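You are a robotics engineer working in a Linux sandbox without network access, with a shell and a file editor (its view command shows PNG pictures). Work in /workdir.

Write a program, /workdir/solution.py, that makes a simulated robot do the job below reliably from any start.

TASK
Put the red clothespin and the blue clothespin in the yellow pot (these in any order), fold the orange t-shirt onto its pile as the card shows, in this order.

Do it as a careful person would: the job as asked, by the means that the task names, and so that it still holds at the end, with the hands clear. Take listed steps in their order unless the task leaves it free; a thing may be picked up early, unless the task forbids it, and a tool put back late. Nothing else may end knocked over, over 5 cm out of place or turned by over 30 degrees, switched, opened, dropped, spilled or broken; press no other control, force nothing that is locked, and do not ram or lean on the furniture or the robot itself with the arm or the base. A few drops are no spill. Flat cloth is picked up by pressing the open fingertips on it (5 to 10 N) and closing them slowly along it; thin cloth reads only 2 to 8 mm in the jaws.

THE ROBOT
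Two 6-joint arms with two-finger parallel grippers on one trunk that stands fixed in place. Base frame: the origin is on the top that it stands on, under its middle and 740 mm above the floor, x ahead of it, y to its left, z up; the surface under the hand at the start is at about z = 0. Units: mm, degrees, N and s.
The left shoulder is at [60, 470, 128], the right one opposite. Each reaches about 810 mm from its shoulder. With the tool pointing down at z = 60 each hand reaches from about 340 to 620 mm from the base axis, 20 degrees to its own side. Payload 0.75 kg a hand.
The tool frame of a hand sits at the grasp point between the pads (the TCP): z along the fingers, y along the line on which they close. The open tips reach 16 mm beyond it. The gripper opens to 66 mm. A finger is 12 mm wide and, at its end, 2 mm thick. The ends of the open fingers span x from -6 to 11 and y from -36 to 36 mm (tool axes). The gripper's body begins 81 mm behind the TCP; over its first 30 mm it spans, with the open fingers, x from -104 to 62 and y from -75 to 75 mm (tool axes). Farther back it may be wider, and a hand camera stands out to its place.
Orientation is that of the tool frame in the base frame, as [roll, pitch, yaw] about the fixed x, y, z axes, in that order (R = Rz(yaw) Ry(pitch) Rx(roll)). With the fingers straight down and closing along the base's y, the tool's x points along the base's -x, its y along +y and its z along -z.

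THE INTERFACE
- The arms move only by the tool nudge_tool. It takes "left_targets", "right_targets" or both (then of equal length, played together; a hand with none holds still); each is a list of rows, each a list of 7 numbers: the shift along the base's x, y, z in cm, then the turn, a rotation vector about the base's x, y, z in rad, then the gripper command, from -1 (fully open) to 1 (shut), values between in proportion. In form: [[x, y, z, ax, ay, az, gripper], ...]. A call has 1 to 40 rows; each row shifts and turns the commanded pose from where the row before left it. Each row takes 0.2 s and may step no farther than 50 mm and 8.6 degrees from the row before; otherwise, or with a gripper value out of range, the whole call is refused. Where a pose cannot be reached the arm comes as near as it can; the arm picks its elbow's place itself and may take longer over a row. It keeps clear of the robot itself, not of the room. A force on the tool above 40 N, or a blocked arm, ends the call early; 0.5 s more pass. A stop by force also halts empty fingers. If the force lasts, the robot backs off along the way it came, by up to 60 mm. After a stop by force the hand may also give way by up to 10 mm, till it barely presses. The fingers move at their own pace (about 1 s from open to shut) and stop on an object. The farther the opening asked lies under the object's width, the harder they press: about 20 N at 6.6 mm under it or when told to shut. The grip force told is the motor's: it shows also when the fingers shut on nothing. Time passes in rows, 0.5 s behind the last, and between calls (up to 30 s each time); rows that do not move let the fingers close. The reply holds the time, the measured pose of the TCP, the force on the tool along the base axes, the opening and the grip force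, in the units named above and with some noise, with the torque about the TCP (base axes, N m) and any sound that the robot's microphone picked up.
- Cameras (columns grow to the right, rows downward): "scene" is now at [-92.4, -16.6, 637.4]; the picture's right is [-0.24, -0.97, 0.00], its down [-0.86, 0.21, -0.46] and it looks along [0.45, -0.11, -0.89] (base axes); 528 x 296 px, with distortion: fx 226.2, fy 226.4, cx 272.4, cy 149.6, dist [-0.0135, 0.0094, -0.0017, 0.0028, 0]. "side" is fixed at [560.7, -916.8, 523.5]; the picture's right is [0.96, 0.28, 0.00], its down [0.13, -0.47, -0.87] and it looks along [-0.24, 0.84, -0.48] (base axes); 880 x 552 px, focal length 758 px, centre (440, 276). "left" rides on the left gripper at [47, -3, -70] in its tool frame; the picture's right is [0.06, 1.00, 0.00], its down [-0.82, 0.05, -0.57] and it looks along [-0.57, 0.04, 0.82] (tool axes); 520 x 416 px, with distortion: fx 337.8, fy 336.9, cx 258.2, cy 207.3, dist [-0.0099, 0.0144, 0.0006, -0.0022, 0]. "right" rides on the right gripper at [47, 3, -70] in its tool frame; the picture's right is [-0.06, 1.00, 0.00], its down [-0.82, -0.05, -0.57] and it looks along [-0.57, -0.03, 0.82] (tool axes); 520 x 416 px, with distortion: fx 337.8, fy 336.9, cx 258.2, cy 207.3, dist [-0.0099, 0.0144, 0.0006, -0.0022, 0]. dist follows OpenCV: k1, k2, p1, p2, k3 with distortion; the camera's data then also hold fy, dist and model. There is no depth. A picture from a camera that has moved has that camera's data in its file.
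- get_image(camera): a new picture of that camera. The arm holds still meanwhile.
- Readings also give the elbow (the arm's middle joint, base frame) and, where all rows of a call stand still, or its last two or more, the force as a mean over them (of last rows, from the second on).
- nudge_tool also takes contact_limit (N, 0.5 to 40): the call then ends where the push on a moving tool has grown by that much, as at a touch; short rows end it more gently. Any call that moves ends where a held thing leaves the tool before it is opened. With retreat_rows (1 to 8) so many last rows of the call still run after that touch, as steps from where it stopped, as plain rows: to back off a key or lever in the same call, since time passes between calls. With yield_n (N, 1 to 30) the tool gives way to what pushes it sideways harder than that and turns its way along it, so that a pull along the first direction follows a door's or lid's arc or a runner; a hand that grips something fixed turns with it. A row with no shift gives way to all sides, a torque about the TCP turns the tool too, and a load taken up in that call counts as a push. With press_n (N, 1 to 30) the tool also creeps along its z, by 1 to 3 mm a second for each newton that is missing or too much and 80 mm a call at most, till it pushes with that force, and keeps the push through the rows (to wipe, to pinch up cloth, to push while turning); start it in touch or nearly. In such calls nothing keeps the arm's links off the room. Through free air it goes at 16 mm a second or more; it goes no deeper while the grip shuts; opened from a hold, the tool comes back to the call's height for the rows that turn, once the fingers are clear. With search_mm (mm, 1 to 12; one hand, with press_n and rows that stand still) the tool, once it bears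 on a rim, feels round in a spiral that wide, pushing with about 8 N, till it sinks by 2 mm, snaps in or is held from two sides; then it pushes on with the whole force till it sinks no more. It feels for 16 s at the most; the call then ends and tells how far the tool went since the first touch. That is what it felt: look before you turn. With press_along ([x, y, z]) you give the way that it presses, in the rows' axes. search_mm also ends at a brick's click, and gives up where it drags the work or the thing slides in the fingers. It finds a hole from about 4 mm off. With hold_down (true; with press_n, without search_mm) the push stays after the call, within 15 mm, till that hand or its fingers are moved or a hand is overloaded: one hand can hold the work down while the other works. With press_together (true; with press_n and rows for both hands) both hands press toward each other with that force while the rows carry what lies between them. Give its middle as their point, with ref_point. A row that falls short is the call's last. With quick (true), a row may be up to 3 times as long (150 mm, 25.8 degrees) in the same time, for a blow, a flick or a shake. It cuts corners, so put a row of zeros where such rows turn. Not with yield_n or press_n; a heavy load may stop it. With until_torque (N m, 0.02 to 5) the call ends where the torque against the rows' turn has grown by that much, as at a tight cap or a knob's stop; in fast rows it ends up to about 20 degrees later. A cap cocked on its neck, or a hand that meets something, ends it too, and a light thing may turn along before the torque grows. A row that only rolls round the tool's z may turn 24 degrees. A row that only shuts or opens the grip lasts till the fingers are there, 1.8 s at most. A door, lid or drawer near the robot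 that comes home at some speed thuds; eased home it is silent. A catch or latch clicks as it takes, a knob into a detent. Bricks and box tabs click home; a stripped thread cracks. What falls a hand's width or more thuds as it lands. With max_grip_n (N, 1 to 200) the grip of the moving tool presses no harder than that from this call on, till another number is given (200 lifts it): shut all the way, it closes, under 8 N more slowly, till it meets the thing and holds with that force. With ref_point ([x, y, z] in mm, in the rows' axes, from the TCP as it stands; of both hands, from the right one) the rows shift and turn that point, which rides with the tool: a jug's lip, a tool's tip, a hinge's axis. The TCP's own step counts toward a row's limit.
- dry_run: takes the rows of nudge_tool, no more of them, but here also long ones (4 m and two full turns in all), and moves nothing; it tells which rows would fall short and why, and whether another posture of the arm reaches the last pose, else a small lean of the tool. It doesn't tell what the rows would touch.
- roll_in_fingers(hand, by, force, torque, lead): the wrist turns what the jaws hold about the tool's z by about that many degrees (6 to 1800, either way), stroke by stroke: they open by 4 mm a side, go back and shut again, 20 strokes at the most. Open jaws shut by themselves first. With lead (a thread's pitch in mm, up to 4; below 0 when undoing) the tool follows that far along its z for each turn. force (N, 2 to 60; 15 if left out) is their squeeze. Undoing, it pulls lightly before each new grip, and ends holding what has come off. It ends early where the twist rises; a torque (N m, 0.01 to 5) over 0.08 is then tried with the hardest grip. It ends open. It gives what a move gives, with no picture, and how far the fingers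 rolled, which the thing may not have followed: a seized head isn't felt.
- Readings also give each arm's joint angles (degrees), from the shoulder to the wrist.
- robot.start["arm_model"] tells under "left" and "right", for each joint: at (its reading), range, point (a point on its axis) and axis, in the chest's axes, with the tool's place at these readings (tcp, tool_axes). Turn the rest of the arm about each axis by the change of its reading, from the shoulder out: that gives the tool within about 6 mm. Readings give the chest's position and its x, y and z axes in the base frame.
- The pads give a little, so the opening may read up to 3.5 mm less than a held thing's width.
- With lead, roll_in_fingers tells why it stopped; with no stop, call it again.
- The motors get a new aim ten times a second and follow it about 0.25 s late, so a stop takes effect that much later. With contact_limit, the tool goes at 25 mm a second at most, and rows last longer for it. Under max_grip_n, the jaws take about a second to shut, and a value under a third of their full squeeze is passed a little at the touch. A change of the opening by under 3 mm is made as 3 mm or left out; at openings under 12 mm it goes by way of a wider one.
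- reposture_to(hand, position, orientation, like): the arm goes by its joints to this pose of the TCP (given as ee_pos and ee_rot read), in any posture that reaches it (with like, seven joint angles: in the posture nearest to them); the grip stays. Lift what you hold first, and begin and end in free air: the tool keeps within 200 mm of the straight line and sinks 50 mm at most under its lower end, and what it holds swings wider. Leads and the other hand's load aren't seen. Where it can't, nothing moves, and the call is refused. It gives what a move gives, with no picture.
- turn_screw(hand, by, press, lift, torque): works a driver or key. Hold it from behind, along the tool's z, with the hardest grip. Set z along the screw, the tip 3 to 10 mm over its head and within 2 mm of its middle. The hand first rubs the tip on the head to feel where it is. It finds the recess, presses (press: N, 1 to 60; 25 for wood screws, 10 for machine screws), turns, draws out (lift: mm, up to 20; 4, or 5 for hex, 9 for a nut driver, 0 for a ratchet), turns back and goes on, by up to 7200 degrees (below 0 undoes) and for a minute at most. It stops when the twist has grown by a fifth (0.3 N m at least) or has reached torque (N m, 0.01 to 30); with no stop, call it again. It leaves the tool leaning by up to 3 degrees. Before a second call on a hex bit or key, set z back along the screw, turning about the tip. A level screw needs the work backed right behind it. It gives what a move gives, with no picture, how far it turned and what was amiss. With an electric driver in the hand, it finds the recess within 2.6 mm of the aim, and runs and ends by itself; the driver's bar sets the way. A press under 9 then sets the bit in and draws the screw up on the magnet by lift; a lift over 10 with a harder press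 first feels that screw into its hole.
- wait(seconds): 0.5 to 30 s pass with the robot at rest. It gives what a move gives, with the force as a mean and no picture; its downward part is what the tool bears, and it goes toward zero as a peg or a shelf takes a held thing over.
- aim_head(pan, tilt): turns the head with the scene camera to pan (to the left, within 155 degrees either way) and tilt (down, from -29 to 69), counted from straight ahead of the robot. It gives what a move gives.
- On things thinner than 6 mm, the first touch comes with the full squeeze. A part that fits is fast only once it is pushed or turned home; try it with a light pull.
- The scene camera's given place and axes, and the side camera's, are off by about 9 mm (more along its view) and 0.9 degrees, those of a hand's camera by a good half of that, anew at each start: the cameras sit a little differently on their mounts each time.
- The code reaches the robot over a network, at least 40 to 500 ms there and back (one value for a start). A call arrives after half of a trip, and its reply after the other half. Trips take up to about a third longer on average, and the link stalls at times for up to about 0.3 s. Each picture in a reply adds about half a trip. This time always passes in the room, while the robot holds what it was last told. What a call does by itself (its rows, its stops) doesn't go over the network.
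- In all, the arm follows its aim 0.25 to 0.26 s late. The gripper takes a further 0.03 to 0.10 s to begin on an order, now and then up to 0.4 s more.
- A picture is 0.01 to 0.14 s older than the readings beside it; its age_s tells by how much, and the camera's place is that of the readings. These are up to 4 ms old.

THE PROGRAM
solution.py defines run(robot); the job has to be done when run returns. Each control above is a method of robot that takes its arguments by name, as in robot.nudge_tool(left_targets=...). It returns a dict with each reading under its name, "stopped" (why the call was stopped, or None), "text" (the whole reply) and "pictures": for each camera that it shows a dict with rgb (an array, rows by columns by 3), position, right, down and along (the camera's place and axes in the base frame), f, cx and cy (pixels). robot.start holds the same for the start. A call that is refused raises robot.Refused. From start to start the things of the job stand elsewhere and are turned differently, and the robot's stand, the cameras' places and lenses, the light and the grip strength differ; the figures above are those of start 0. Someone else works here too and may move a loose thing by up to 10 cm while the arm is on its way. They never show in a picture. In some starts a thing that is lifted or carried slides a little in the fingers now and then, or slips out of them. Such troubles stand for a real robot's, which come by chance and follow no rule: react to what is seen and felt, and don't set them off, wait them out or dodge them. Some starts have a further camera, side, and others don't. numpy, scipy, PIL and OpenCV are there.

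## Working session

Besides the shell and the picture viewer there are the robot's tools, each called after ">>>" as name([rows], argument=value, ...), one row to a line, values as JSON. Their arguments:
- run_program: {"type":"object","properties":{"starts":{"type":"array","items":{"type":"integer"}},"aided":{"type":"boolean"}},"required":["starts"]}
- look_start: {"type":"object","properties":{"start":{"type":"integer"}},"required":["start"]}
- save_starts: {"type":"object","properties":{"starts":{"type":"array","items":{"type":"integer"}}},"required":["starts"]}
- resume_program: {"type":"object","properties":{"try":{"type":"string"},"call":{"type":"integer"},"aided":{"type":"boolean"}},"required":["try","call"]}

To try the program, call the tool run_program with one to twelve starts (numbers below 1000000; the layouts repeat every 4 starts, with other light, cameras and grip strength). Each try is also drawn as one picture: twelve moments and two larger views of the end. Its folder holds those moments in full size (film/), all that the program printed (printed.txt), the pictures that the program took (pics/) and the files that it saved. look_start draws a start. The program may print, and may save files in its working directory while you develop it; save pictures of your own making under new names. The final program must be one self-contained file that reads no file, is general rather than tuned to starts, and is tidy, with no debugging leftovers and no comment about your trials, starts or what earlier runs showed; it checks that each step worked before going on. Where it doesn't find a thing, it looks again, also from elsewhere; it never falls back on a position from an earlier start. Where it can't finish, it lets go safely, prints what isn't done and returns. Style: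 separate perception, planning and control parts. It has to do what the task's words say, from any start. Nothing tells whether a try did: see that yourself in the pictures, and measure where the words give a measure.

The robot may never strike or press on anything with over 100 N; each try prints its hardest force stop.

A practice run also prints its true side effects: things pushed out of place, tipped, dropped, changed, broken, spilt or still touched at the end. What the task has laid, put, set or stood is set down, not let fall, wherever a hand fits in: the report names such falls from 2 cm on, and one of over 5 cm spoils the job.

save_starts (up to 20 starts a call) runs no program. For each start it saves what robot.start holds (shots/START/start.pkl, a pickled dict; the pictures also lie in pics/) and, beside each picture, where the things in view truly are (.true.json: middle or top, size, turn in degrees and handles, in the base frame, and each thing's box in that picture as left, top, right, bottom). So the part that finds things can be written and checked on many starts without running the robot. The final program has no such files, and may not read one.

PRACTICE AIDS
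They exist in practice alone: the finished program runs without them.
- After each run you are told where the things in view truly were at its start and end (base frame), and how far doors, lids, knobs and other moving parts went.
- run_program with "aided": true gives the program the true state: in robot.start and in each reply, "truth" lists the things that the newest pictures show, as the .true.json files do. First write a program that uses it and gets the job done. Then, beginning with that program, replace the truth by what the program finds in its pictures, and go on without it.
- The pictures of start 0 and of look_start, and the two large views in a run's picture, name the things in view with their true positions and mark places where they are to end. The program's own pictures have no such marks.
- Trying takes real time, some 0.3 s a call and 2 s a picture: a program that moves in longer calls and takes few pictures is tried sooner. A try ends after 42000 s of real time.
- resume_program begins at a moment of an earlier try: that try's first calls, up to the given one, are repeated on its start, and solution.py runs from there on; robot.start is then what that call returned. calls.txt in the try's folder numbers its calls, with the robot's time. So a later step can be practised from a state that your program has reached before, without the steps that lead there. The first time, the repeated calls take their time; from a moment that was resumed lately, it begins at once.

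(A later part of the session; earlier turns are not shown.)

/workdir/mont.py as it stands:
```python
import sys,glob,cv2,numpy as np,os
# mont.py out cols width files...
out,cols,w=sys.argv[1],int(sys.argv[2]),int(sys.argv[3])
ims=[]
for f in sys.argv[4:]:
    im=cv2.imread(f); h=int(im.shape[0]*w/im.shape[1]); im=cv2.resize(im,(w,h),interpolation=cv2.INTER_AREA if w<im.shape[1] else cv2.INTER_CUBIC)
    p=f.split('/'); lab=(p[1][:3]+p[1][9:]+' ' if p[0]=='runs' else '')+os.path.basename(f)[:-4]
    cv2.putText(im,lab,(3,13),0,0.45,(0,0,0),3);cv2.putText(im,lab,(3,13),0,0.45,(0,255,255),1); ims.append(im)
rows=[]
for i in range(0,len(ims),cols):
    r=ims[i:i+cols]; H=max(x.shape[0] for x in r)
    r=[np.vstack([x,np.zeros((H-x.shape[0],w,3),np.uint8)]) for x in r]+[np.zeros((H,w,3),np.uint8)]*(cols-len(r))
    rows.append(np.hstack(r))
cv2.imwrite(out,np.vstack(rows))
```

>>> run_program(starts=[0,1,2,3,4,5,6,7,8,9,10,11], aided=true)

```text
start 0: the program ran to its end; ended at 70 s after 66 calls; force stops 0; side effects: none; picture: runs/005_start0/film.png
truly, at the start (base frame, mm): red clothespin middle [393.0, -392.0, 9.0], turned 75.0 degrees; yellow pot top [259.0, -334.0, 4.0], turned 101.0 degrees; blue clothespin middle [389.0, -339.0, 9.0], turned 91.0 degrees; orange t-shirt middle [283.0, -14.0, 33.0], its own corners (two of the hem, then the upper outer ends) [[362.0, -7.0, 1.0], [290.0, -19.0, 1.0], [232.0, 85.0, 1.0], [337.0, -90.0, 1.0]], the middle of its top edge [197.0, 9.0, 5.0], 20% lying open; pot middle [259.0, -334.0, 20.0], turned 101.0 degrees; folding card middle [-160.0, 5.0, 133.0], turned 91.0 degrees
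truly, at the end (base frame, mm): red clothespin middle [393.0, -392.0, 9.0], turned 75.0 degrees; yellow pot top [259.0, -334.0, 4.0], turned 101.0 degrees; blue clothespin middle [389.0, -339.0, 9.0], turned 91.0 degrees; orange t-shirt middle [332.0, -97.0, 16.0], its own corners (two of the hem, then the upper outer ends) [[437.0, -167.0, 20.0], [421.0, -10.0, 2.0], [222.0, -21.0, 1.0], [434.0, -274.0, 6.0]], the middle of its top edge [397.0, -137.0, 2.0], 34% lying open; pot middle [259.0, -334.0, 20.0], turned 101.0 degrees

start 1: the program ran to its end; ended at 47 s after 38 calls; force stops 0; side effects: none; picture: runs/005_start1/film.png
truly, at the start (base frame, mm): red clothespin middle [408.0, -382.0, 9.0], turned 75.0 degrees; yellow pot top [251.0, -377.0, 4.0], turned 71.0 degrees; blue clothespin middle [385.0, -325.0, 9.0], turned 90.0 degrees; orange t-shirt middle [284.0, -12.0, 34.0], its own corners (two of the hem, then the upper outer ends) [[278.0, -53.0, 1.0], [258.0, -3.0, 2.0], [277.0, 103.0, 1.0], [343.0, -50.0, 1.0]], the middle of its top edge [276.0, 24.0, 44.0], 18% lying open; folded green t-shirt middle [318.0, 414.0, 31.0], turned 73.0 degrees; folded blue t-shirt middle [308.0, 412.0, 10.0], turned 70.0 degrees; pot middle [251.0, -377.0, 20.0], turned 71.0 degrees; softener parts tray middle [215.0, 440.0, -182.0], turned 90.0 degrees
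truly, at the end (base frame, mm): red clothespin middle [408.0, -382.0, 9.0], turned 75.0 degrees; yellow pot top [251.0, -377.0, 4.0], turned 71.0 degrees; blue clothespin middle [385.0, -325.0, 9.0], turned 90.0 degrees; orange t-shirt middle [363.0, -93.0, 27.0], its own corners (two of the hem, then the upper outer ends) [[301.0, -178.0, 5.0], [261.0, -95.0, 7.0], [355.0, 1.0, 1.0], [432.0, -119.0, 1.0]], the middle of its top edge [405.0, -75.0, 2.0], 23% lying open
truly, parts that move: green mailer left inner wall turns from 90 (shut) to 0 (open) degrees: 0 at the start, 0 to 0 on the way, 0 at the end; green mailer left wall top turns from 90 (shut) to 0 (open) degrees: 0 at the start, 0 to 0 on the way, 0 at the end; green mailer left front ear turns from 90 (shut) to 0 (open) degrees: -0 at the start, -0 to -0 on the way, -0 at the end; green mailer left outer wall turns from 90 (shut) to 0 (open) degrees: -0 at the start, -0 to -0 on the way, -0 at the end

start 2: the program ran to its end; ended at 45 s after 38 calls; force stops 0; side effects: none; picture: runs/005_start2/film.png
truly, at the start (base frame, mm): red clothespin middle [404.0, -373.0, 9.0], turned 99.0 degrees; yellow pot top [251.0, -357.0, 4.0], turned 81.0 degrees; blue clothespin middle [386.0, -312.0, 9.0], turned 82.0 degrees; orange t-shirt middle [287.0, 14.0, 33.0], its own corners (two of the hem, then the upper outer ends) [[208.0, 7.0, 1.0], [280.0, 19.0, 1.0], [338.0, -85.0, 1.0], [233.0, 90.0, 1.0]], the middle of its top edge [373.0, -9.0, 5.0], 20% lying open; pot middle [251.0, -357.0, 20.0], turned 81.0 degrees; filter tube middle [310.0, 72.0, -162.0], turned 90.0 degrees; blue handle middle [287.0, -80.0, -170.0], turned 90.0 degrees; blue index cap middle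 [315.0, -22.0, -180.0], turned 90.0 degrees; red handle middle [287.0, -160.0, -170.0], turned 90.0 degrees; trim tray middle [215.0, -120.0, -183.0], turned 90.0 degrees; blue tank lid middle [257.0, 152.0, -174.0], turned 90.0 degrees; red index cap middle [315.0, -218.0, -180.0], turned 90.0 degrees; detergent parts tray middle [215.0, 160.0, -183.0], turned 90.0 degrees; blue tank middle [250.0, 238.0, -156.0], turned 90.0 degrees; inlet cap middle [300.0, -375.0, -175.0], turned 90.0 degrees; inlet cap middle [300.0, -313.0, -175.0], turned 90.0 degrees
truly, at the end (base frame, mm): red clothespin middle [404.0, -373.0, 9.0], turned 99.0 degrees; yellow pot top [251.0, -357.0, 4.0], turned 81.0 degrees; blue clothespin middle [386.0, -312.0, 9.0], turned 82.0 degrees; orange t-shirt middle [337.0, -42.0, 29.0], its own corners (two of the hem, then the upper outer ends) [[358.0, 10.0, 10.0], [237.0, -57.0, 2.0], [309.0, -76.0, 1.0], [389.0, 2.0, 31.0]], the middle of its top edge [431.0, -65.0, 2.0], 20% lying open; folded green t-shirt middle [369.0, 414.0, 31.0], turned 82.0 degrees; folded blue t-shirt middle [359.0, 417.0, 10.0], turned 79.0 degrees

start 3: the program ran to its end; ended at 52 s after 38 calls; force stops 0; side effects: none; picture: runs/005_start3/film.png
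truly, at the start (base frame, mm): red clothespin middle [345.0, -358.0, 9.0], turned 103.0 degrees; yellow pot top [180.0, -294.0, 4.0], turned 83.0 degrees; blue clothespin middle [332.0, -272.0, 9.0], turned 76.0 degrees; orange t-shirt middle [236.0, 62.0, 34.0], its own corners (two of the hem, then the upper outer ends) [[242.0, 103.0, 1.0], [262.0, 53.0, 2.0], [243.0, -53.0, 1.0], [177.0, 99.0, 1.0]], the middle of its top edge [244.0, 26.0, 44.0], 18% lying open; pot middle [180.0, -294.0, 20.0], turned 83.0 degrees
truly, at the end (base frame, mm): red clothespin middle [345.0, -358.0, 9.0], turned 103.0 degrees; yellow pot top [180.0, -294.0, 4.0], turned 83.0 degrees; blue clothespin middle [332.0, -272.0, 9.0], turned 76.0 degrees; orange t-shirt middle [307.0, 1.0, 24.0], its own corners (two of the hem, then the upper outer ends) [[315.0, -47.0, 1.0], [272.0, -80.0, 2.0], [349.0, -102.0, 28.0], [200.0, -12.0, 2.0]], the middle of its top edge [324.0, -14.0, 55.0], 21% lying open; folded green t-shirt middle [334.0, 453.0, 31.0], turned 93.0 degrees; folded blue t-shirt middle [324.0, 448.0, 10.0], turned 90.0 degrees; pot middle [180.0, -294.0, 20.0], turned 83.0 degrees
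truly, parts that move: green mailer left inner wall turns from 90 (shut) to 0 (open) degrees: 0 at the start, 0 to 0 on the way, 0 at the end; green mailer left wall top turns from 90 (shut) to 0 (open) degrees: 0 at the start, 0 to 0 on the way, 0 at the end; green mailer left front ear turns from 90 (shut) to 0 (open) degrees: -0 at the start, -0 to -0 on the way, -0 at the end; green mailer left outer wall turns from 90 (shut) to 0 (open) degrees: -0 at the start, -0 to -0 on the way, -0 at the end

start 4: the program ran to its end; ended at 54 s after 38 calls; force stops 0; side effects: none; picture: runs/005_start4/film.png
truly, at the start (base frame, mm): red clothespin middle [393.0, -392.0, 9.0], turned 75.0 degrees; yellow pot top [259.0, -334.0, 4.0], turned 101.0 degrees; blue clothespin middle [389.0, -338.0, 9.0], turned 91.0 degrees; orange t-shirt middle [283.0, -14.0, 33.0], its own corners (two of the hem, then the upper outer ends) [[362.0, -7.0, 1.0], [290.0, -19.0, 1.0], [232.0, 85.0, 1.0], [337.0, -90.0, 1.0]], the middle of its top edge [197.0, 9.0, 5.0], 20% lying open; folded green t-shirt middle [298.0, 400.0, 31.0], turned 88.0 degrees; folded blue t-shirt middle [288.0, 399.0, 10.0], turned 85.0 degrees; pot middle [259.0, -334.0, 20.0], turned 101.0 degrees
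truly, at the end (base frame, mm): red clothespin middle [393.0, -392.0, 9.0], turned 75.0 degrees; yellow pot top [259.0, -334.0, 4.0], turned 101.0 degrees; blue clothespin middle [389.0, -338.0, 9.0], turned 91.0 degrees; orange t-shirt middle [351.0, -73.0, 23.0], its own corners (two of the hem, then the upper outer ends) [[378.0, -63.0, 2.0], [241.0, 50.0, 5.0], [305.0, -106.0, 1.0], [451.0, -105.0, 8.0]], the middle of its top edge [412.0, -98.0, 23.0], 25% lying open; folded green t-shirt middle [298.0, 400.0, 31.0], turned 88.0 degrees; pot middle [259.0, -334.0, 20.0], turned 101.0 degrees; folded blue t-shirt middle [288.0, 399.0, 10.0], turned 85.0 degrees

start 5: the program ran to its end; ended at 56 s after 38 calls; force stops 0; side effects: none; picture: runs/005_start5/film.png
truly, at the start (base frame, mm): red clothespin middle [408.0, -382.0, 9.0], turned 75.0 degrees; yellow pot top [251.0, -377.0, 4.0], turned 71.0 degrees; blue clothespin middle [385.0, -325.0, 9.0], turned 90.0 degrees; orange t-shirt middle [284.0, -12.0, 34.0], its own corners (two of the hem, then the upper outer ends) [[278.0, -53.0, 1.0], [258.0, -3.0, 2.0], [277.0, 103.0, 1.0], [343.0, -50.0, 1.0]], the middle of its top edge [276.0, 24.0, 44.0], 18% lying open; pot middle [251.0, -377.0, 20.0], turned 71.0 degrees; folding card middle [-159.0, -24.0, 133.0], turned 90.0 degrees
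truly, at the end (base frame, mm): red clothespin middle [408.0, -382.0, 9.0], turned 75.0 degrees; yellow pot top [251.0, -377.0, 4.0], turned 71.0 degrees; blue clothespin middle [385.0, -325.0, 9.0], turned 90.0 degrees; orange t-shirt middle [328.0, -65.0, 27.0], its own corners (two of the hem, then the upper outer ends) [[313.0, -143.0, 1.0], [333.0, -132.0, 8.0], [287.0, 55.0, 1.0], [334.0, -125.0, 1.0]], the middle of its top edge [349.0, 47.0, 2.0], 25% lying open; pot middle [251.0, -377.0, 20.0], turned 71.0 degrees; folded green t-shirt middle [318.0, 414.0, 31.0], turned 73.0 degrees

start 6: the program ran to its end; ended at 53 s after 38 calls; force stops 0; side effects: none; picture: runs/005_start6/film.png
truly, at the start (base frame, mm): red clothespin middle [405.0, -373.0, 9.0], turned 99.0 degrees; yellow pot top [251.0, -357.0, 4.0], turned 81.0 degrees; blue clothespin middle [386.0, -312.0, 9.0], turned 82.0 degrees; orange t-shirt middle [287.0, 14.0, 33.0], its own corners (two of the hem, then the upper outer ends) [[208.0, 7.0, 1.0], [280.0, 19.0, 1.0], [338.0, -85.0, 1.0], [233.0, 90.0, 1.0]], the middle of its top edge [373.0, -9.0, 5.0], 20% lying open; pot middle [251.0, -357.0, 20.0], turned 81.0 degrees
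truly, at the end (base frame, mm): red clothespin middle [405.0, -373.0, 9.0], turned 99.0 degrees; yellow pot top [251.0, -357.0, 4.0], turned 81.0 degrees; blue clothespin middle [386.0, -312.0, 9.0], turned 82.0 degrees; orange t-shirt middle [271.0, -150.0, 17.0], its own corners (two of the hem, then the upper outer ends) [[331.0, -164.0, 34.0], [350.0, -124.0, 1.0], [290.0, -121.0, 1.0], [150.0, -185.0, 3.0]], the middle of its top edge [296.0, -129.0, 11.0], 29% lying open; pot middle [251.0, -357.0, 20.0], turned 81.0 degrees; folded green t-shirt middle [369.0, 414.0, 31.0], turned 82.0 degrees; folded blue t-shirt middle [359.0, 417.0, 10.0], turned 79.0 degrees
truly, parts that move: green mailer left front ear turns from 90 (shut) to 0 (open) degrees: -0 at the start, -0 to -0 on the way, -0 at the end; green mailer left inner wall turns from 90 (shut) to 0 (open) degrees: 0 at the start, 0 to 0 on the way, 0 at the end; green mailer left wall top turns from 90 (shut) to 0 (open) degrees: 0 at the start, 0 to 0 on the way, 0 at the end; green mailer left outer wall turns from 90 (shut) to 0 (open) degrees: -0 at the start, -0 to -0 on the way, -0 at the end

start 7: the program ran to its end; ended at 55 s after 38 calls; force stops 0; side effects: none; picture: runs/005_start7/film.png
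truly, at the start (base frame, mm): red clothespin middle [345.0, -358.0, 9.0], turned 103.0 degrees; yellow pot top [180.0, -294.0, 4.0], turned 83.0 degrees; blue clothespin middle [332.0, -272.0, 9.0], turned 76.0 degrees; orange t-shirt middle [236.0, 61.0, 34.0], its own corners (two of the hem, then the upper outer ends) [[242.0, 103.0, 1.0], [262.0, 53.0, 2.0], [243.0, -53.0, 1.0], [177.0, 99.0, 1.0]], the middle of its top edge [244.0, 26.0, 44.0], 18% lying open; pot middle [180.0, -294.0, 20.0], turned 83.0 degrees
truly, at the end (base frame, mm): red clothespin middle [345.0, -358.0, 9.0], turned 103.0 degrees; yellow pot top [180.0, -294.0, 4.0], turned 83.0 degrees; blue clothespin middle [332.0, -272.0, 9.0], turned 76.0 degrees; orange t-shirt middle [309.0, 6.0, 29.0], its own corners (two of the hem, then the upper outer ends) [[257.0, 27.0, 2.0], [283.0, 6.0, 1.0], [422.0, 29.0, 16.0], [318.0, -41.0, 1.0]], the middle of its top edge [349.0, -35.0, 4.0], 19% lying open; folded green t-shirt middle [334.0, 453.0, 31.0], turned 93.0 degrees; folded blue t-shirt middle [324.0, 448.0, 10.0], turned 90.0 degrees

start 8: the program ran to its end; ended at 56 s after 38 calls; force stops 0; side effects: none; picture: runs/005_start8/film.png
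truly, at the start (base frame, mm): red clothespin middle [393.0, -392.0, 9.0], turned 75.0 degrees; yellow pot top [259.0, -334.0, 4.0], turned 101.0 degrees; blue clothespin middle [389.0, -339.0, 9.0], turned 91.0 degrees; orange t-shirt middle [283.0, -14.0, 33.0], its own corners (two of the hem, then the upper outer ends) [[362.0, -7.0, 1.0], [290.0, -19.0, 1.0], [232.0, 85.0, 1.0], [337.0, -90.0, 1.0]], the middle of its top edge [197.0, 9.0, 5.0], 20% lying open; pot middle [259.0, -334.0, 20.0], turned 101.0 degrees; folded green t-shirt middle [298.0, 400.0, 31.0], turned 88.0 degrees; folded blue t-shirt middle [288.0, 399.0, 10.0], turned 85.0 degrees
truly, at the end (base frame, mm): red clothespin middle [393.0, -392.0, 9.0], turned 75.0 degrees; yellow pot top [259.0, -334.0, 4.0], turned 101.0 degrees; blue clothespin middle [389.0, -339.0, 9.0], turned 91.0 degrees; orange t-shirt middle [356.0, -87.0, 23.0], its own corners (two of the hem, then the upper outer ends) [[353.0, -58.0, 64.0], [337.0, -173.0, 58.0], [304.0, -19.0, 16.0], [336.0, 76.0, 1.0]], the middle of its top edge [335.0, -154.0, 1.0], 23% lying open; pot middle [259.0, -334.0, 20.0], turned 101.0 degrees

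start 9: the program ran to its end; ended at 48 s after 38 calls; force stops 0; side effects: none; picture: runs/005_start9/film.png
truly, at the start (base frame, mm): red clothespin middle [408.0, -382.0, 9.0], turned 75.0 degrees; yellow pot top [251.0, -377.0, 4.0], turned 71.0 degrees; blue clothespin middle [385.0, -325.0, 9.0], turned 90.0 degrees; orange t-shirt middle [284.0, -12.0, 34.0], its own corners (two of the hem, then the upper outer ends) [[278.0, -53.0, 1.0], [258.0, -3.0, 2.0], [277.0, 103.0, 1.0], [343.0, -50.0, 1.0]], the middle of its top edge [276.0, 24.0, 44.0], 18% lying open; folded green t-shirt middle [318.0, 414.0, 31.0], turned 73.0 degrees; folded blue t-shirt middle [308.0, 412.0, 10.0], turned 70.0 degrees; pot middle [251.0, -377.0, 20.0], turned 71.0 degrees
truly, at the end (base frame, mm): red clothespin middle [408.0, -382.0, 9.0], turned 75.0 degrees; yellow pot top [251.0, -377.0, 4.0], turned 71.0 degrees; blue clothespin middle [385.0, -325.0, 9.0], turned 90.0 degrees; orange t-shirt middle [349.0, -32.0, 23.0], its own corners (two of the hem, then the upper outer ends) [[437.0, -162.0, 2.0], [331.0, -118.0, 2.0], [308.0, -44.0, 1.0], [412.0, -36.0, 3.0]], the middle of its top edge [315.0, 25.0, 2.0], 23% lying open

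start 10: the program ran to its end; ended at 48 s after 38 calls; force stops 0; side effects: none; picture: runs/005_start10/film.png
truly, at the start (base frame, mm): red clothespin middle [405.0, -373.0, 9.0], turned 99.0 degrees; yellow pot top [251.0, -357.0, 4.0], turned 81.0 degrees; blue clothespin middle [386.0, -312.0, 9.0], turned 82.0 degrees; orange t-shirt middle [287.0, 14.0, 33.0], its own corners (two of the hem, then the upper outer ends) [[208.0, 7.0, 1.0], [280.0, 19.0, 1.0], [338.0, -85.0, 1.0], [233.0, 90.0, 1.0]], the middle of its top edge [373.0, -9.0, 5.0], 20% lying open; folded green t-shirt middle [369.0, 414.0, 31.0], turned 82.0 degrees; folded blue t-shirt middle [359.0, 417.0, 10.0], turned 79.0 degrees; pot middle [251.0, -357.0, 20.0], turned 81.0 degrees
truly, at the end (base frame, mm): red clothespin middle [405.0, -373.0, 9.0], turned 99.0 degrees; yellow pot top [251.0, -357.0, 4.0], turned 81.0 degrees; blue clothespin middle [386.0, -312.0, 9.0], turned 82.0 degrees; orange t-shirt middle [344.0, -51.0, 27.0], its own corners (two of the hem, then the upper outer ends) [[274.0, 51.0, 12.0], [267.0, -22.0, 45.0], [336.0, -60.0, 2.0], [446.0, -108.0, 1.0]], the middle of its top edge [380.0, -50.0, 4.0], 19% lying open; pot middle [251.0, -357.0, 20.0], turned 81.0 degrees
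truly, parts that move: green mailer left front ear turns from 90 (shut) to 0 (open) degrees: -0 at the start, -0 to -0 on the way, -0 at the end; green mailer left inner wall turns from 90 (shut) to 0 (open) degrees: 0 at the start, 0 to 0 on the way, 0 at the end; green mailer left outer wall turns from 90 (shut) to 0 (open) degrees: -0 at the start, -0 to -0 on the way, -0 at the end

start 11: the program ran to its end; ended at 61 s after 38 calls; force stops 0; side effects: none; picture: runs/005_start11/film.png
truly, at the start (base frame, mm): red clothespin middle [345.0, -358.0, 9.0], turned 103.0 degrees; yellow pot top [180.0, -294.0, 4.0], turned 83.0 degrees; blue clothespin middle [332.0, -272.0, 9.0], turned 76.0 degrees; orange t-shirt middle [236.0, 62.0, 34.0], its own corners (two of the hem, then the upper outer ends) [[242.0, 103.0, 1.0], [262.0, 53.0, 2.0], [243.0, -53.0, 1.0], [177.0, 99.0, 1.0]], the middle of its top edge [244.0, 26.0, 44.0], 18% lying open; folded green t-shirt middle [334.0, 453.0, 31.0], turned 93.0 degrees; folded blue t-shirt middle [324.0, 448.0, 10.0], turned 90.0 degrees; pot middle [180.0, -294.0, 20.0], turned 83.0 degrees
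truly, at the end (base frame, mm): red clothespin middle [345.0, -358.0, 9.0], turned 103.0 degrees; yellow pot top [180.0, -294.0, 4.0], turned 83.0 degrees; blue clothespin middle [332.0, -272.0, 9.0], turned 76.0 degrees; orange t-shirt middle [406.0, -104.0, 9.0], its own corners (two of the hem, then the upper outer ends) [[473.0, -181.0, -159.0], [417.0, -121.0, 1.0], [318.0, 57.0, 2.0], [376.0, -103.0, 17.0]], the middle of its top edge [364.0, -109.0, 5.0], 24% lying open; folded green t-shirt middle [334.0, 453.0, 31.0], turned 93.0 degrees; pot middle [180.0, -294.0, 20.0], turned 83.0 degrees; folded blue t-shirt middle [324.0, 448.0, 10.0], turned 90.0 degrees
```

```bash
cd /workdir; for d in runs/005_*; do echo $d $(grep real= $d/log.txt | tail -1 | cut -c1-40); grep -E "^W|FAR|no sec" $d/log.txt | cut -c1-200; done; cat runs/005_start3/log.txt | cut -c1-220
```

```text
runs/005_start0 free #54 t=61.4 real=1244 | l [369. 139.
W 284.08826093311217
FAR ['left', 'right'] time_s: 29.6
FAR ['left', 'right'] time_s: 32.2
FAR ['left', 'right'] time_s: 36.6
FAR ['left'] time_s: 37.9
FAR ['left'] time_s: 38.9
FAR ['left', 'right'] time_s: 48.1
W 231.7628313599918
FAR ['left'] time_s: 54.1
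FAR ['left', 'right'] time_s: 54.9
FAR ['left', 'right'] time_s: 57.6
FAR ['left', 'right'] time_s: 61.4
FAR ['left'] time_s: 62.6
FAR ['left'] time_s: 63.6
runs/005_start1 free #26 t=38.0 real=1051 | l [295. 93.
FAR ['left'] time_s: 28.9
W 267.8821382623336
FAR ['left', 'right'] time_s: 32.2
FAR ['left', 'right'] time_s: 34.5
FAR ['left', 'right'] time_s: 38.0
FAR ['left'] time_s: 39.2
FAR ['left'] time_s: 40.1
no second
runs/005_start10 free #26 t=36.9 real=1027 | l [282. -1.
W 376.0766677155072
FAR ['left', 'right'] time_s: 30.9
FAR ['left', 'right'] time_s: 33.2
FAR ['left', 'right'] time_s: 36.9
FAR ['left'] time_s: 38.1
FAR ['left'] time_s: 39.2
no second
runs/005_start11 free #26 t=46.9 real=1308 | l [202. 427.
FAR ['right'] time_s: 27.3
W 212.68798743699656
FAR ['left', 'right'] time_s: 36.8
FAR ['left', 'right'] time_s: 40.3
no second
runs/005_start2 free #26 t=35.4 real=902 | l [315. 155.
W 304.7716194136193
FAR ['left', 'right'] time_s: 28.5
FAR ['left', 'right'] time_s: 30.9
FAR ['left', 'right'] time_s: 35.4
FAR ['left'] time_s: 36.5
FAR ['left'] time_s: 37.4
no second
runs/005_start3 free #26 t=38.5 real=904 | l [264. 117.
FAR ['right'] time_s: 23.8
FAR ['left'] time_s: 27.8
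FAR ['left'] time_s: 29.7
W 240.70236808141294
FAR ['left', 'right'] time_s: 31.6
FAR ['left', 'right'] time_s: 34.7
FAR ['left', 'right'] time_s: 38.5
FAR ['left'] time_s: 40.5
FAR ['left'] time_s: 41.9
FAR ['right'] time_s: 44.3
no second
runs/005_start4 free #26 t=41.6 real=1176 | l [203. 428.
W 412.48929683083907
FAR ['left', 'right'] time_s: 32.9
FAR ['left', 'right'] time_s: 35.5
no second
runs/005_start5 free #26 t=37.7 real=1093 | l [348. 1.
FAR ['right'] time_s: 22.4
FAR ['left'] time_s: 25.4
FAR ['left'] time_s: 29.0
W 235.16400659964947
FAR ['left', 'right'] time_s: 31.0
FAR ['left', 'right'] time_s: 33.9
FAR ['left', 'right'] time_s: 37.7
FAR ['left'] time_s: 39.8
FAR ['right'] time_s: 47.8
no second
runs/005_start6 free #26 t=41.0 real=1213 | l [199. 428.
FAR ['left'] time_s: 26.9
FAR ['left'] time_s: 28.1
W 363.95473619668695
FAR ['left', 'right'] time_s: 29.6
no second
runs/005_start7 free #26 t=41.9 real=871 | l [212. 291.
FAR ['right'] time_s: 18.0
FAR ['right'] time_s: 20.9
FAR ['right'] time_s: 27.1
FAR ['left'] time_s: 30.2
FAR ['left'] time_s: 32.4
W 403.52018536871236
FAR ['left', 'right'] time_s: 34.0
FAR ['left', 'right'] time_s: 37.2
FAR ['left', 'right'] time_s: 41.9
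FAR ['right'] time_s: 52.0
FAR ['right'] time_s: 53.4
no second
runs/005_start8 free #26 t=43.7 real=1321 | l [282. -42.
W 309.1094951631217
FAR ['left', 'right'] time_s: 37.5
FAR ['left', 'right'] time_s: 40.2
FAR ['left', 'right'] time_s: 43.7
FAR ['left'] time_s: 45.2
FAR ['left'] time_s: 46.5
no second
runs/005_start9 free #26 t=36.8 real=1115 | l [303. 105.
FAR ['left'] time_s: 28.6
W 276.3339465212336
FAR ['left', 'right'] time_s: 30.1
FAR ['left', 'right'] time_s: 32.8
FAR ['left', 'right'] time_s: 36.8
FAR ['left'] time_s: 38.1
FAR ['left'] time_s: 39.2
no second
grip #2 t=6.6 real=204 | l [214.  61.  62.] err[ 2.8 -0.7  7.2] F[ 1. -2.  3.] gap 6.7 | r [ 299. -398.  329.] err[-1.4  1.7 -0.9] F[-5. -1. -5.] gap 65.9 
lift #3 t=10.7 real=498 | l [305.  28. 550.] err[  5.  -11.5 -10.1] F[ 3. -6.  5.] gap 6.7 | r [ 299. -398.  330.] err[-1.   1.7 -0.2] F[-4.  0. -5.] gap 65.9 
   truth [[[291.0, -41.0, 275.0], [307.0, -65.0, 326.0], [300.0, -96.0, 455.0], [261.0, -20.0, 411.0]], [320.0, -25.0, 566.0], 0.11, 594.0]
pre #5 t=14.7 real=627 | l [305.  29. 551.] err[  5.  -11.2  -8.6] F[ 3. -6.  5.] gap 6.7 | r [ 248. -165.  305.] err[  9.2 -27.8   6.8] F[0. 2. 2.] gap 65.9 
   truth [[[292.0, -39.0, 275.0], [309.0, -64.0, 327.0], [302.0, -96.0, 455.0], [261.0, -20.0, 412.0]], [320.0, -24.0, 567.0], 0.11, 595.0]
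air #8 t=18.7 real=778 | l [305.  29. 552.] err[  5.  -10.9  -8. ] F[ 2. -5.  4.] gap 6.7 | r [298. -62. 283.] err[  2.4 -30.3  -5.5] F[-2. -5. -1.] gap 0.0 
FAR ['right'] time_s: 23.8
left_ee_pos: [221.8, 328.0, 409.1]
left_ee_rot: [-178.7, 60.4, 138.9]
left_ft_force: [2.5, 1.0, 4.0]
left_ft_torque: [-0.05, -0.16, -0.11]
left_finger_gap: 65.6
left_gripper_force: 0.2
left_joint angles: [36.1, -55.2, 0.0, 113.0, 6.4, 62.1, -5.5]
left_elbow: [-111.0, 594.9, 348.1]
right
lift2 #11 t=23.8 real=858 | l [222. 328. 409.] err[ 1.8 -2.   9.1] F[2. 1. 4.] gap 65.6 | r [302. -59. 301.] err[0. 0. 0.] F[-1.  1. -3.] gap 0.0 
   truth [[[315.0, -47.0, 1.0], [272.0, -80.0, 2.0], [349.0, -102.0, 28.0], [200.0, -12.0, 2.0]], [324.0, -14.0, 55.0], 0.21, 70.0]
FAR ['left'] time_s: 27.8
left_ee_pos: [227.6, 124.8, 154.8]
left_ee_rot: [174.5, 76.5, 112.9]
left_ft_force: [-2.8, 2.5, 3.2]
left_ft_torque: [0.51, -0.66, -0.27]
left_finger_gap: 65.6
left_gripper_force: 0.0
left_joint angles: [66.9, -11.2, 0.0, 152.0, -171.3, 37.6, 173.0]
left_elbow: [60.1, 470.3, 434.0]
left
pre #14 t=27.8 real=870 | l [228. 125. 155.] err[0. 0. 0.] F[-3.  2.  3.] gap 65.6 | r [303. -59. 303.] err[0.1 0.  2. ] F[-0.  1. -1.] gap 0.0 
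   truth [[[315.0, -47.0, 1.0], [272.0, -80.0, 2.0], [349.0, -102.0, 28.0], [200.0, -12.0, 2.0]], [324.0, -14.0, 55.0], 0.21, 70.0]
FAR ['left'] time_s: 29.7
left_ee_pos: [232.2, 94.8, 132.5]
left_ee_rot: [-176.2, 77.3, 122.6]
left_ft_force: [-0.8, 6.4, 3.5]
left_ft_torque: [0.09, 0.03, -0.06]
left_finger_gap: 65.6
left_gripper_force: 0.1
left_joint angles: [68.9, -0.5, 0.0, 147.8, -169.4, 44.9, 175.0]
left_elbow: [80.0, 416.9, 429.1]
left h
air #17 t=29.7 real=877 | l [232.  95. 132.] err[0. 0. 0.] F[-1.  6.  4.] gap 65.6 | r [303. -59. 304.] err[0.2 0.1 2.5] F[ 1.  2. -1.] gap 0.0 
W 240.70236808141294
FAR ['left', 'right'] time_s: 31.6
left_ee_pos: [241.4, 93.1, 142.3]
left_ee_rot: [-176.6, 69.3, 122.4]
left_ft_force: [-2.1, 0.6, -5.6]
left_ft_torque: [-0.1, -0.09, 0.01]
left_finger_gap: 0.0
left_gripper_force: 24.8
left_joint angles: [66.8, -6.0, 0.0, 143.1, -168.3, 26.8, 172.7]
left_elbow: [71.0, 444.1, 433.1]
right
spread #19 t=31.6 real=883 | l [241.  93. 142.] err[0. 0. 0.] F[-2.  1. -6.] gap 0.0 | r [302. -59. 303.] err[0. 0. 0.] F[-1.  0. -2.] gap 0.0 
   truth [[[315.0, -47.0, 1.0], [272.0, -80.0, 2.0], [349.0, -102.0, 28.0], [200.0, -12.0, 2.0]], [324.0, -14.0, 55.0], 0.21, 70.0]
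FAR ['left', 'right'] time_s: 34.7
left_ee_pos: [265.6, 95.4, 167.7]
left_ee_rot: [-175.7, 64.7, 125.4]
left_ft_force: [0.0, 0.5, -6.1]
left_ft_torque: [-0.1, 0.03, 0.07]
left_finger_gap: 0.0
left_gripper_force: 25.4
left_joint angles: [62.5, -9.8, 0.0, 136.9, -166.6, 12.2, 170.2]
left_elbow: [64.1, 462.9, 433.9]
right_e
laid #23 t=34.7 real=894 | l [266.  95. 168.] err[0. 0. 0.] F[ 0.  0. -6.] gap 0.0 | r [302. -59. 304.] err[0. 0. 0.] F[-2. -0. -2.] gap 0.0 
   truth [[[315.0, -47.0, 1.0], [272.0, -80.0, 2.0], [349.0, -102.0, 28.0], [200.0, -12.0, 2.0]], [324.0, -14.0, 55.0], 0.21, 70.0]
FAR ['left', 'right'] time_s: 38.5
left_ee_pos: [264.2, 117.0, 206.0]
left_ee_rot: [-176.1, 65.3, 125.1]
left_ft_force: [0.3, -2.9, -2.2]
left_ft_torque: [-0.07, -0.01, 0.08]
left_finger_gap: 65.6
left_gripper_force: 0.0
left_joint angles: [60.5, -18.3, 0.0, 136.6, -162.5, 3.7, 164.8]
left_elbow: [41.0, 503.0, 432.0]
rig
free #26 t=38.5 real=904 | l [264. 117. 206.] err[0. 0. 0.] F[ 0. -3. -2.] gap 65.6 | r [302. -61. 308.] err[0. 0. 0.] F[-0.  0. -1.] gap 65.6 
   truth [[[315.0, -47.0, 1.0], [272.0, -80.0, 2.0], [349.0, -102.0, 28.0], [200.0, -12.0, 2.0]], [324.0, -14.0, 55.0], 0.21, 70.0]
FAR ['left'] time_s: 40.5
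left_ee_pos: [263.3, 118.0, 205.6]
left_ee_rot: [-175.0, 64.6, 126.3]
left_ft_force: [-0.7, -1.0, -3.1]
left_ft_torque: [-0.03, 0.07, 0.04]
left_finger_gap: 65.6
left_gripper_force: 0.2
left_joint angles: [60.6, -18.7, 0.0, 136.5, -154.8, 2.7, 157.7]
left_elbow: [41.2, 504.2, 430.9]
lef
FAR ['left'] time_s: 41.9
left_ee_pos: [263.4, 118.0, 205.9]
left_ee_rot: [-174.6, 64.6, 126.7]
left_ft_force: [-0.2, -1.1, -2.8]
left_ft_torque: [-0.04, 0.04, 0.01]
left_finger_gap: 65.6
left_gripper_force: 0.0
left_joint angles: [60.5, -18.7, 0.0, 136.5, -154.4, 2.7, 157.5]
left_elbow: [40.9, 505.0, 431.0]
lef
FAR ['right'] time_s: 44.3
left_ee_pos: [266.9, 118.5, 208.8]
left_ee_rot: [-177.3, 65.7, 124.4]
left_ft_force: [-0.8, 1.6, 1.8]
left_ft_torque: [0.12, 0.0, -0.08]
left_finger_gap: 65.6
left_gripper_force: 0.1
left_joint angles: [60.3, -18.6, 0.0, 136.5, -156.2, 3.9, 158.1]
left_elbow: [40.9, 503.9, 431.1]
right_
no second
```

```bash
cd /workdir; cat > rd.py <<'EOF'
import pickle
def calls(d):
    out=[]
    with open(d+'/calls.pkl','rb') as f:
        while True:
            try: out.append(pickle.load(f))
            except EOFError: return out
EOF
python3 - <<'EOF'
import rd,glob,numpy as np,collections,re
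seen=collections.Counter()
for d in sorted(glob.glob('runs/005_*')):
    for n,t,name,kw,r,st in rd.calls(d):
        for k,v in r.items():
            if not re.match(r'(left|right)_|time_s|text|truth|chest|head|(left|right) joints',k) and v is not None:
                seen[(k,re.sub(r'[-\d.]+','#',str(v))[:170])]+=1
for k,v in seen.most_common(14): print(v,k)
for s in (0,4):
  print(s)
  for n,t,name,kw,r,st in rd.calls(f'runs/005_start{s}')[:28]:
    if name=='nudge_tool':
        print(n,r['time_s'],int(t),[(h[0],len(kw[h+'_targets']),np.round(r[h+'_joint angles'])[[0,1,3,4,5,6]].astype(int).tolist(),r[h+'_finger_gap']) for h in ('left','right') if h+'_targets' in kw],[v[:150] for k,v in r.items() if 'short' in k or 'note' in k])
EOF
```

```text
229 ('taken', '')
31 ('left hand out of reach, approached as far as the arm can', "row # (row #: the arm can't take that pose from this posture; short by # mm and # degrees)")
24 ('left hand out of reach, approached as far as the arm can', 'row # (row #: joint #, # at its end (# is at the shoulder); short by # mm and # degrees)')
15 ('right hand out of reach, approached as far as the arm can', "row # (row #: the arm can't take that pose from this posture; short by # mm and # degrees)")
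8 ('left hand out of reach, approached as far as the arm can', 'row # (row #: joint # at its end (# is at the shoulder); short by # mm and # degrees)')
4 ('right hand out of reach, approached as far as the arm can', 'row # (row #: joint # at its end (# is at the shoulder); short by # mm and # degrees)')
2 ('right hand out of reach, approached as far as the arm can', 'row # (row #: joint #, # at its end (# is at the shoulder); short by # mm and # degrees)')
0
2 6.0 187 [('l', 13, [67, 37, 66, 2, 77, -1], 7.6), ('r', 13, [16, -18, 89, 0, 109, 16], 65.9)] []
3 9.6 451 [('l', 15, [60, 10, 34, 2, 68, -1], 7.6)] []
5 13.1 598 [('r', 12, [57, -22, 116, -5, 2, 5], 65.9)] []
8 16.7 717 [('r', 4, [58, 1, 96, -1, 0, 1], 3.2)] []
10 20.3 826 [('l', 9, [34, -55, 112, 8, 63, -7], 65.9)] []
11 22.9 886 [('r', 10, [61, -3, 63, -1, 37, 0], 3.2)] []
14 25.5 950 [('l', 7, [57, -10, 121, -10, -15, 9], 65.9)] []
17 28.7 1025 [('l', 5, [58, 14, 94, -9, -12, 8], 1.8)] []
19 29.6 1053 [('l', 12, [58, 14, 92, -25, -4, 26], 1.8), ('r', 12, [60, -2, 60, 0, 41, 0], 3.2)] []
23 32.2 1114 [('l', 21, [57, 14, 91, -36, -2, 36], 1.8), ('r', 21, [57, -2, 60, 1, 48, 0], 3.2)] []
26 36.6 1178 [('l', 14, [54, -6, 96, -172, -20, 175], 65.9), ('r', 14, [51, -10, 54, 2, 75, 3], 65.9)] []
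4
2 7.8 270 [('l', 17, [65, 40, 63, 0, 77, 0], 9.1), ('r', 17, [16, -18, 89, 0, 109, 16], 66.1)] []
3 11.4 521 [('l', 15, [61, 8, 40, 0, 64, 0], 8.8)] []
5 14.6 636 [('r', 12, [56, -26, 114, 6, 8, -6], 66.1)] []
8 18.6 764 [('r', 5, [56, -2, 94, 2, 4, -2], 2.1)] []
10 22.9 867 [('l', 9, [43, -56, 114, -2, 61, 2], 66.1)] []
11 24.7 897 [('r', 6, [60, -4, 64, 0, 35, 0], 2.1)] []
14 28.1 958 [('l', 8, [64, -4, 148, -175, 48, 175], 66.1)] []
17 31.2 1008 [('l', 4, [67, 15, 124, -171, 42, 172], 2.1)] []
19 32.9 1044 [('l', 15, [63, 6, 116, -132, 6, 132], 2.1), ('r', 15, [57, 0, 55, 0, 51, 0], 2.1)] []
23 35.5 1105 [('l', 21, [63, 5, 115, -119, 4, 119], 2.1), ('r', 21, [54, 0, 55, 1, 56, 0], 2.1)] []
26 41.6 1176 [('l', 13, [17, -37, 105, 0, 111, -3], 65.8), ('r', 13, [14, -38, 108, 0, 110, -5], 65.5)] []
```

```bash
cd /workdir; for s in 0 4 8 1 9 2; do grep -A1 lift2 runs/005_start$s/log.txt | tail -1; done; ls runs/005_start0/pics | grep png | sed -n 5,16p | tr '\n' ' '; f(){ ls runs/005_start$1/pics/*$2.png | sed -n $3p; }; python3 mont.py tmp/a.png 4 480 $(f 0 scene 4) $(f 8 scene 4) $(f 9 scene 4) $(f 2 scene 4) $(f 0 left 2) $(f 8 left 2) $(f 9 left 2) $(f 2 left 2) $(f 0 right 2) $(f 0 right 3) $(f 0 side 2) $(f 0 side 4)
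```

```text
   truth [[[313.0, -17.0, 562.0], [378.0, -38.0, 279.0], [286.0, -61.0, 270.0], [350.0, -66.0, 489.0]], [313.0, -41.0, 524.0], 0.12, 594.0]
   truth [[[342.0, -40.0, 219.0], [306.0, -9.0, 123.0], [295.0, -63.0, 240.0], [326.0, -59.0, 478.0]], [320.0, -3.0, 493.0], 0.11, 586.0]
   truth [[[301.0, 7.0, 271.0], [267.0, -57.0, 240.0], [349.0, 23.0, 397.0], [338.0, -49.0, 454.0]], [316.0, -13.0, 502.0], 0.11, 596.0]
   truth [[[297.0, -39.0, 561.0], [254.0, -38.0, 295.0], [290.0, 22.0, 79.0], [330.0, -102.0, 255.0]], [350.0, -48.0, 153.0], 0.1, 581.0]
   truth [[[310.0, -32.0, 552.0], [292.0, -86.0, 276.0], [304.0, -83.0, 70.0], [381.0, 4.0, 246.0]], [308.0, 2.0, 145.0], 0.1, 575.0]
   truth [[[327.0, 38.0, 247.0], [227.0, -44.0, 80.0], [291.0, -61.0, 90.0], [332.0, 2.0, 536.0]], [380.0, -16.0, 304.0], 0.12, 567.0]
005_scene.png 007_right.png 008_scene.png 010_right.png 014_side.png 015_scene.png 017_left.png 018_scene.png 020_left.png 023_scene.png 024_side.png 027_scene.png 
```

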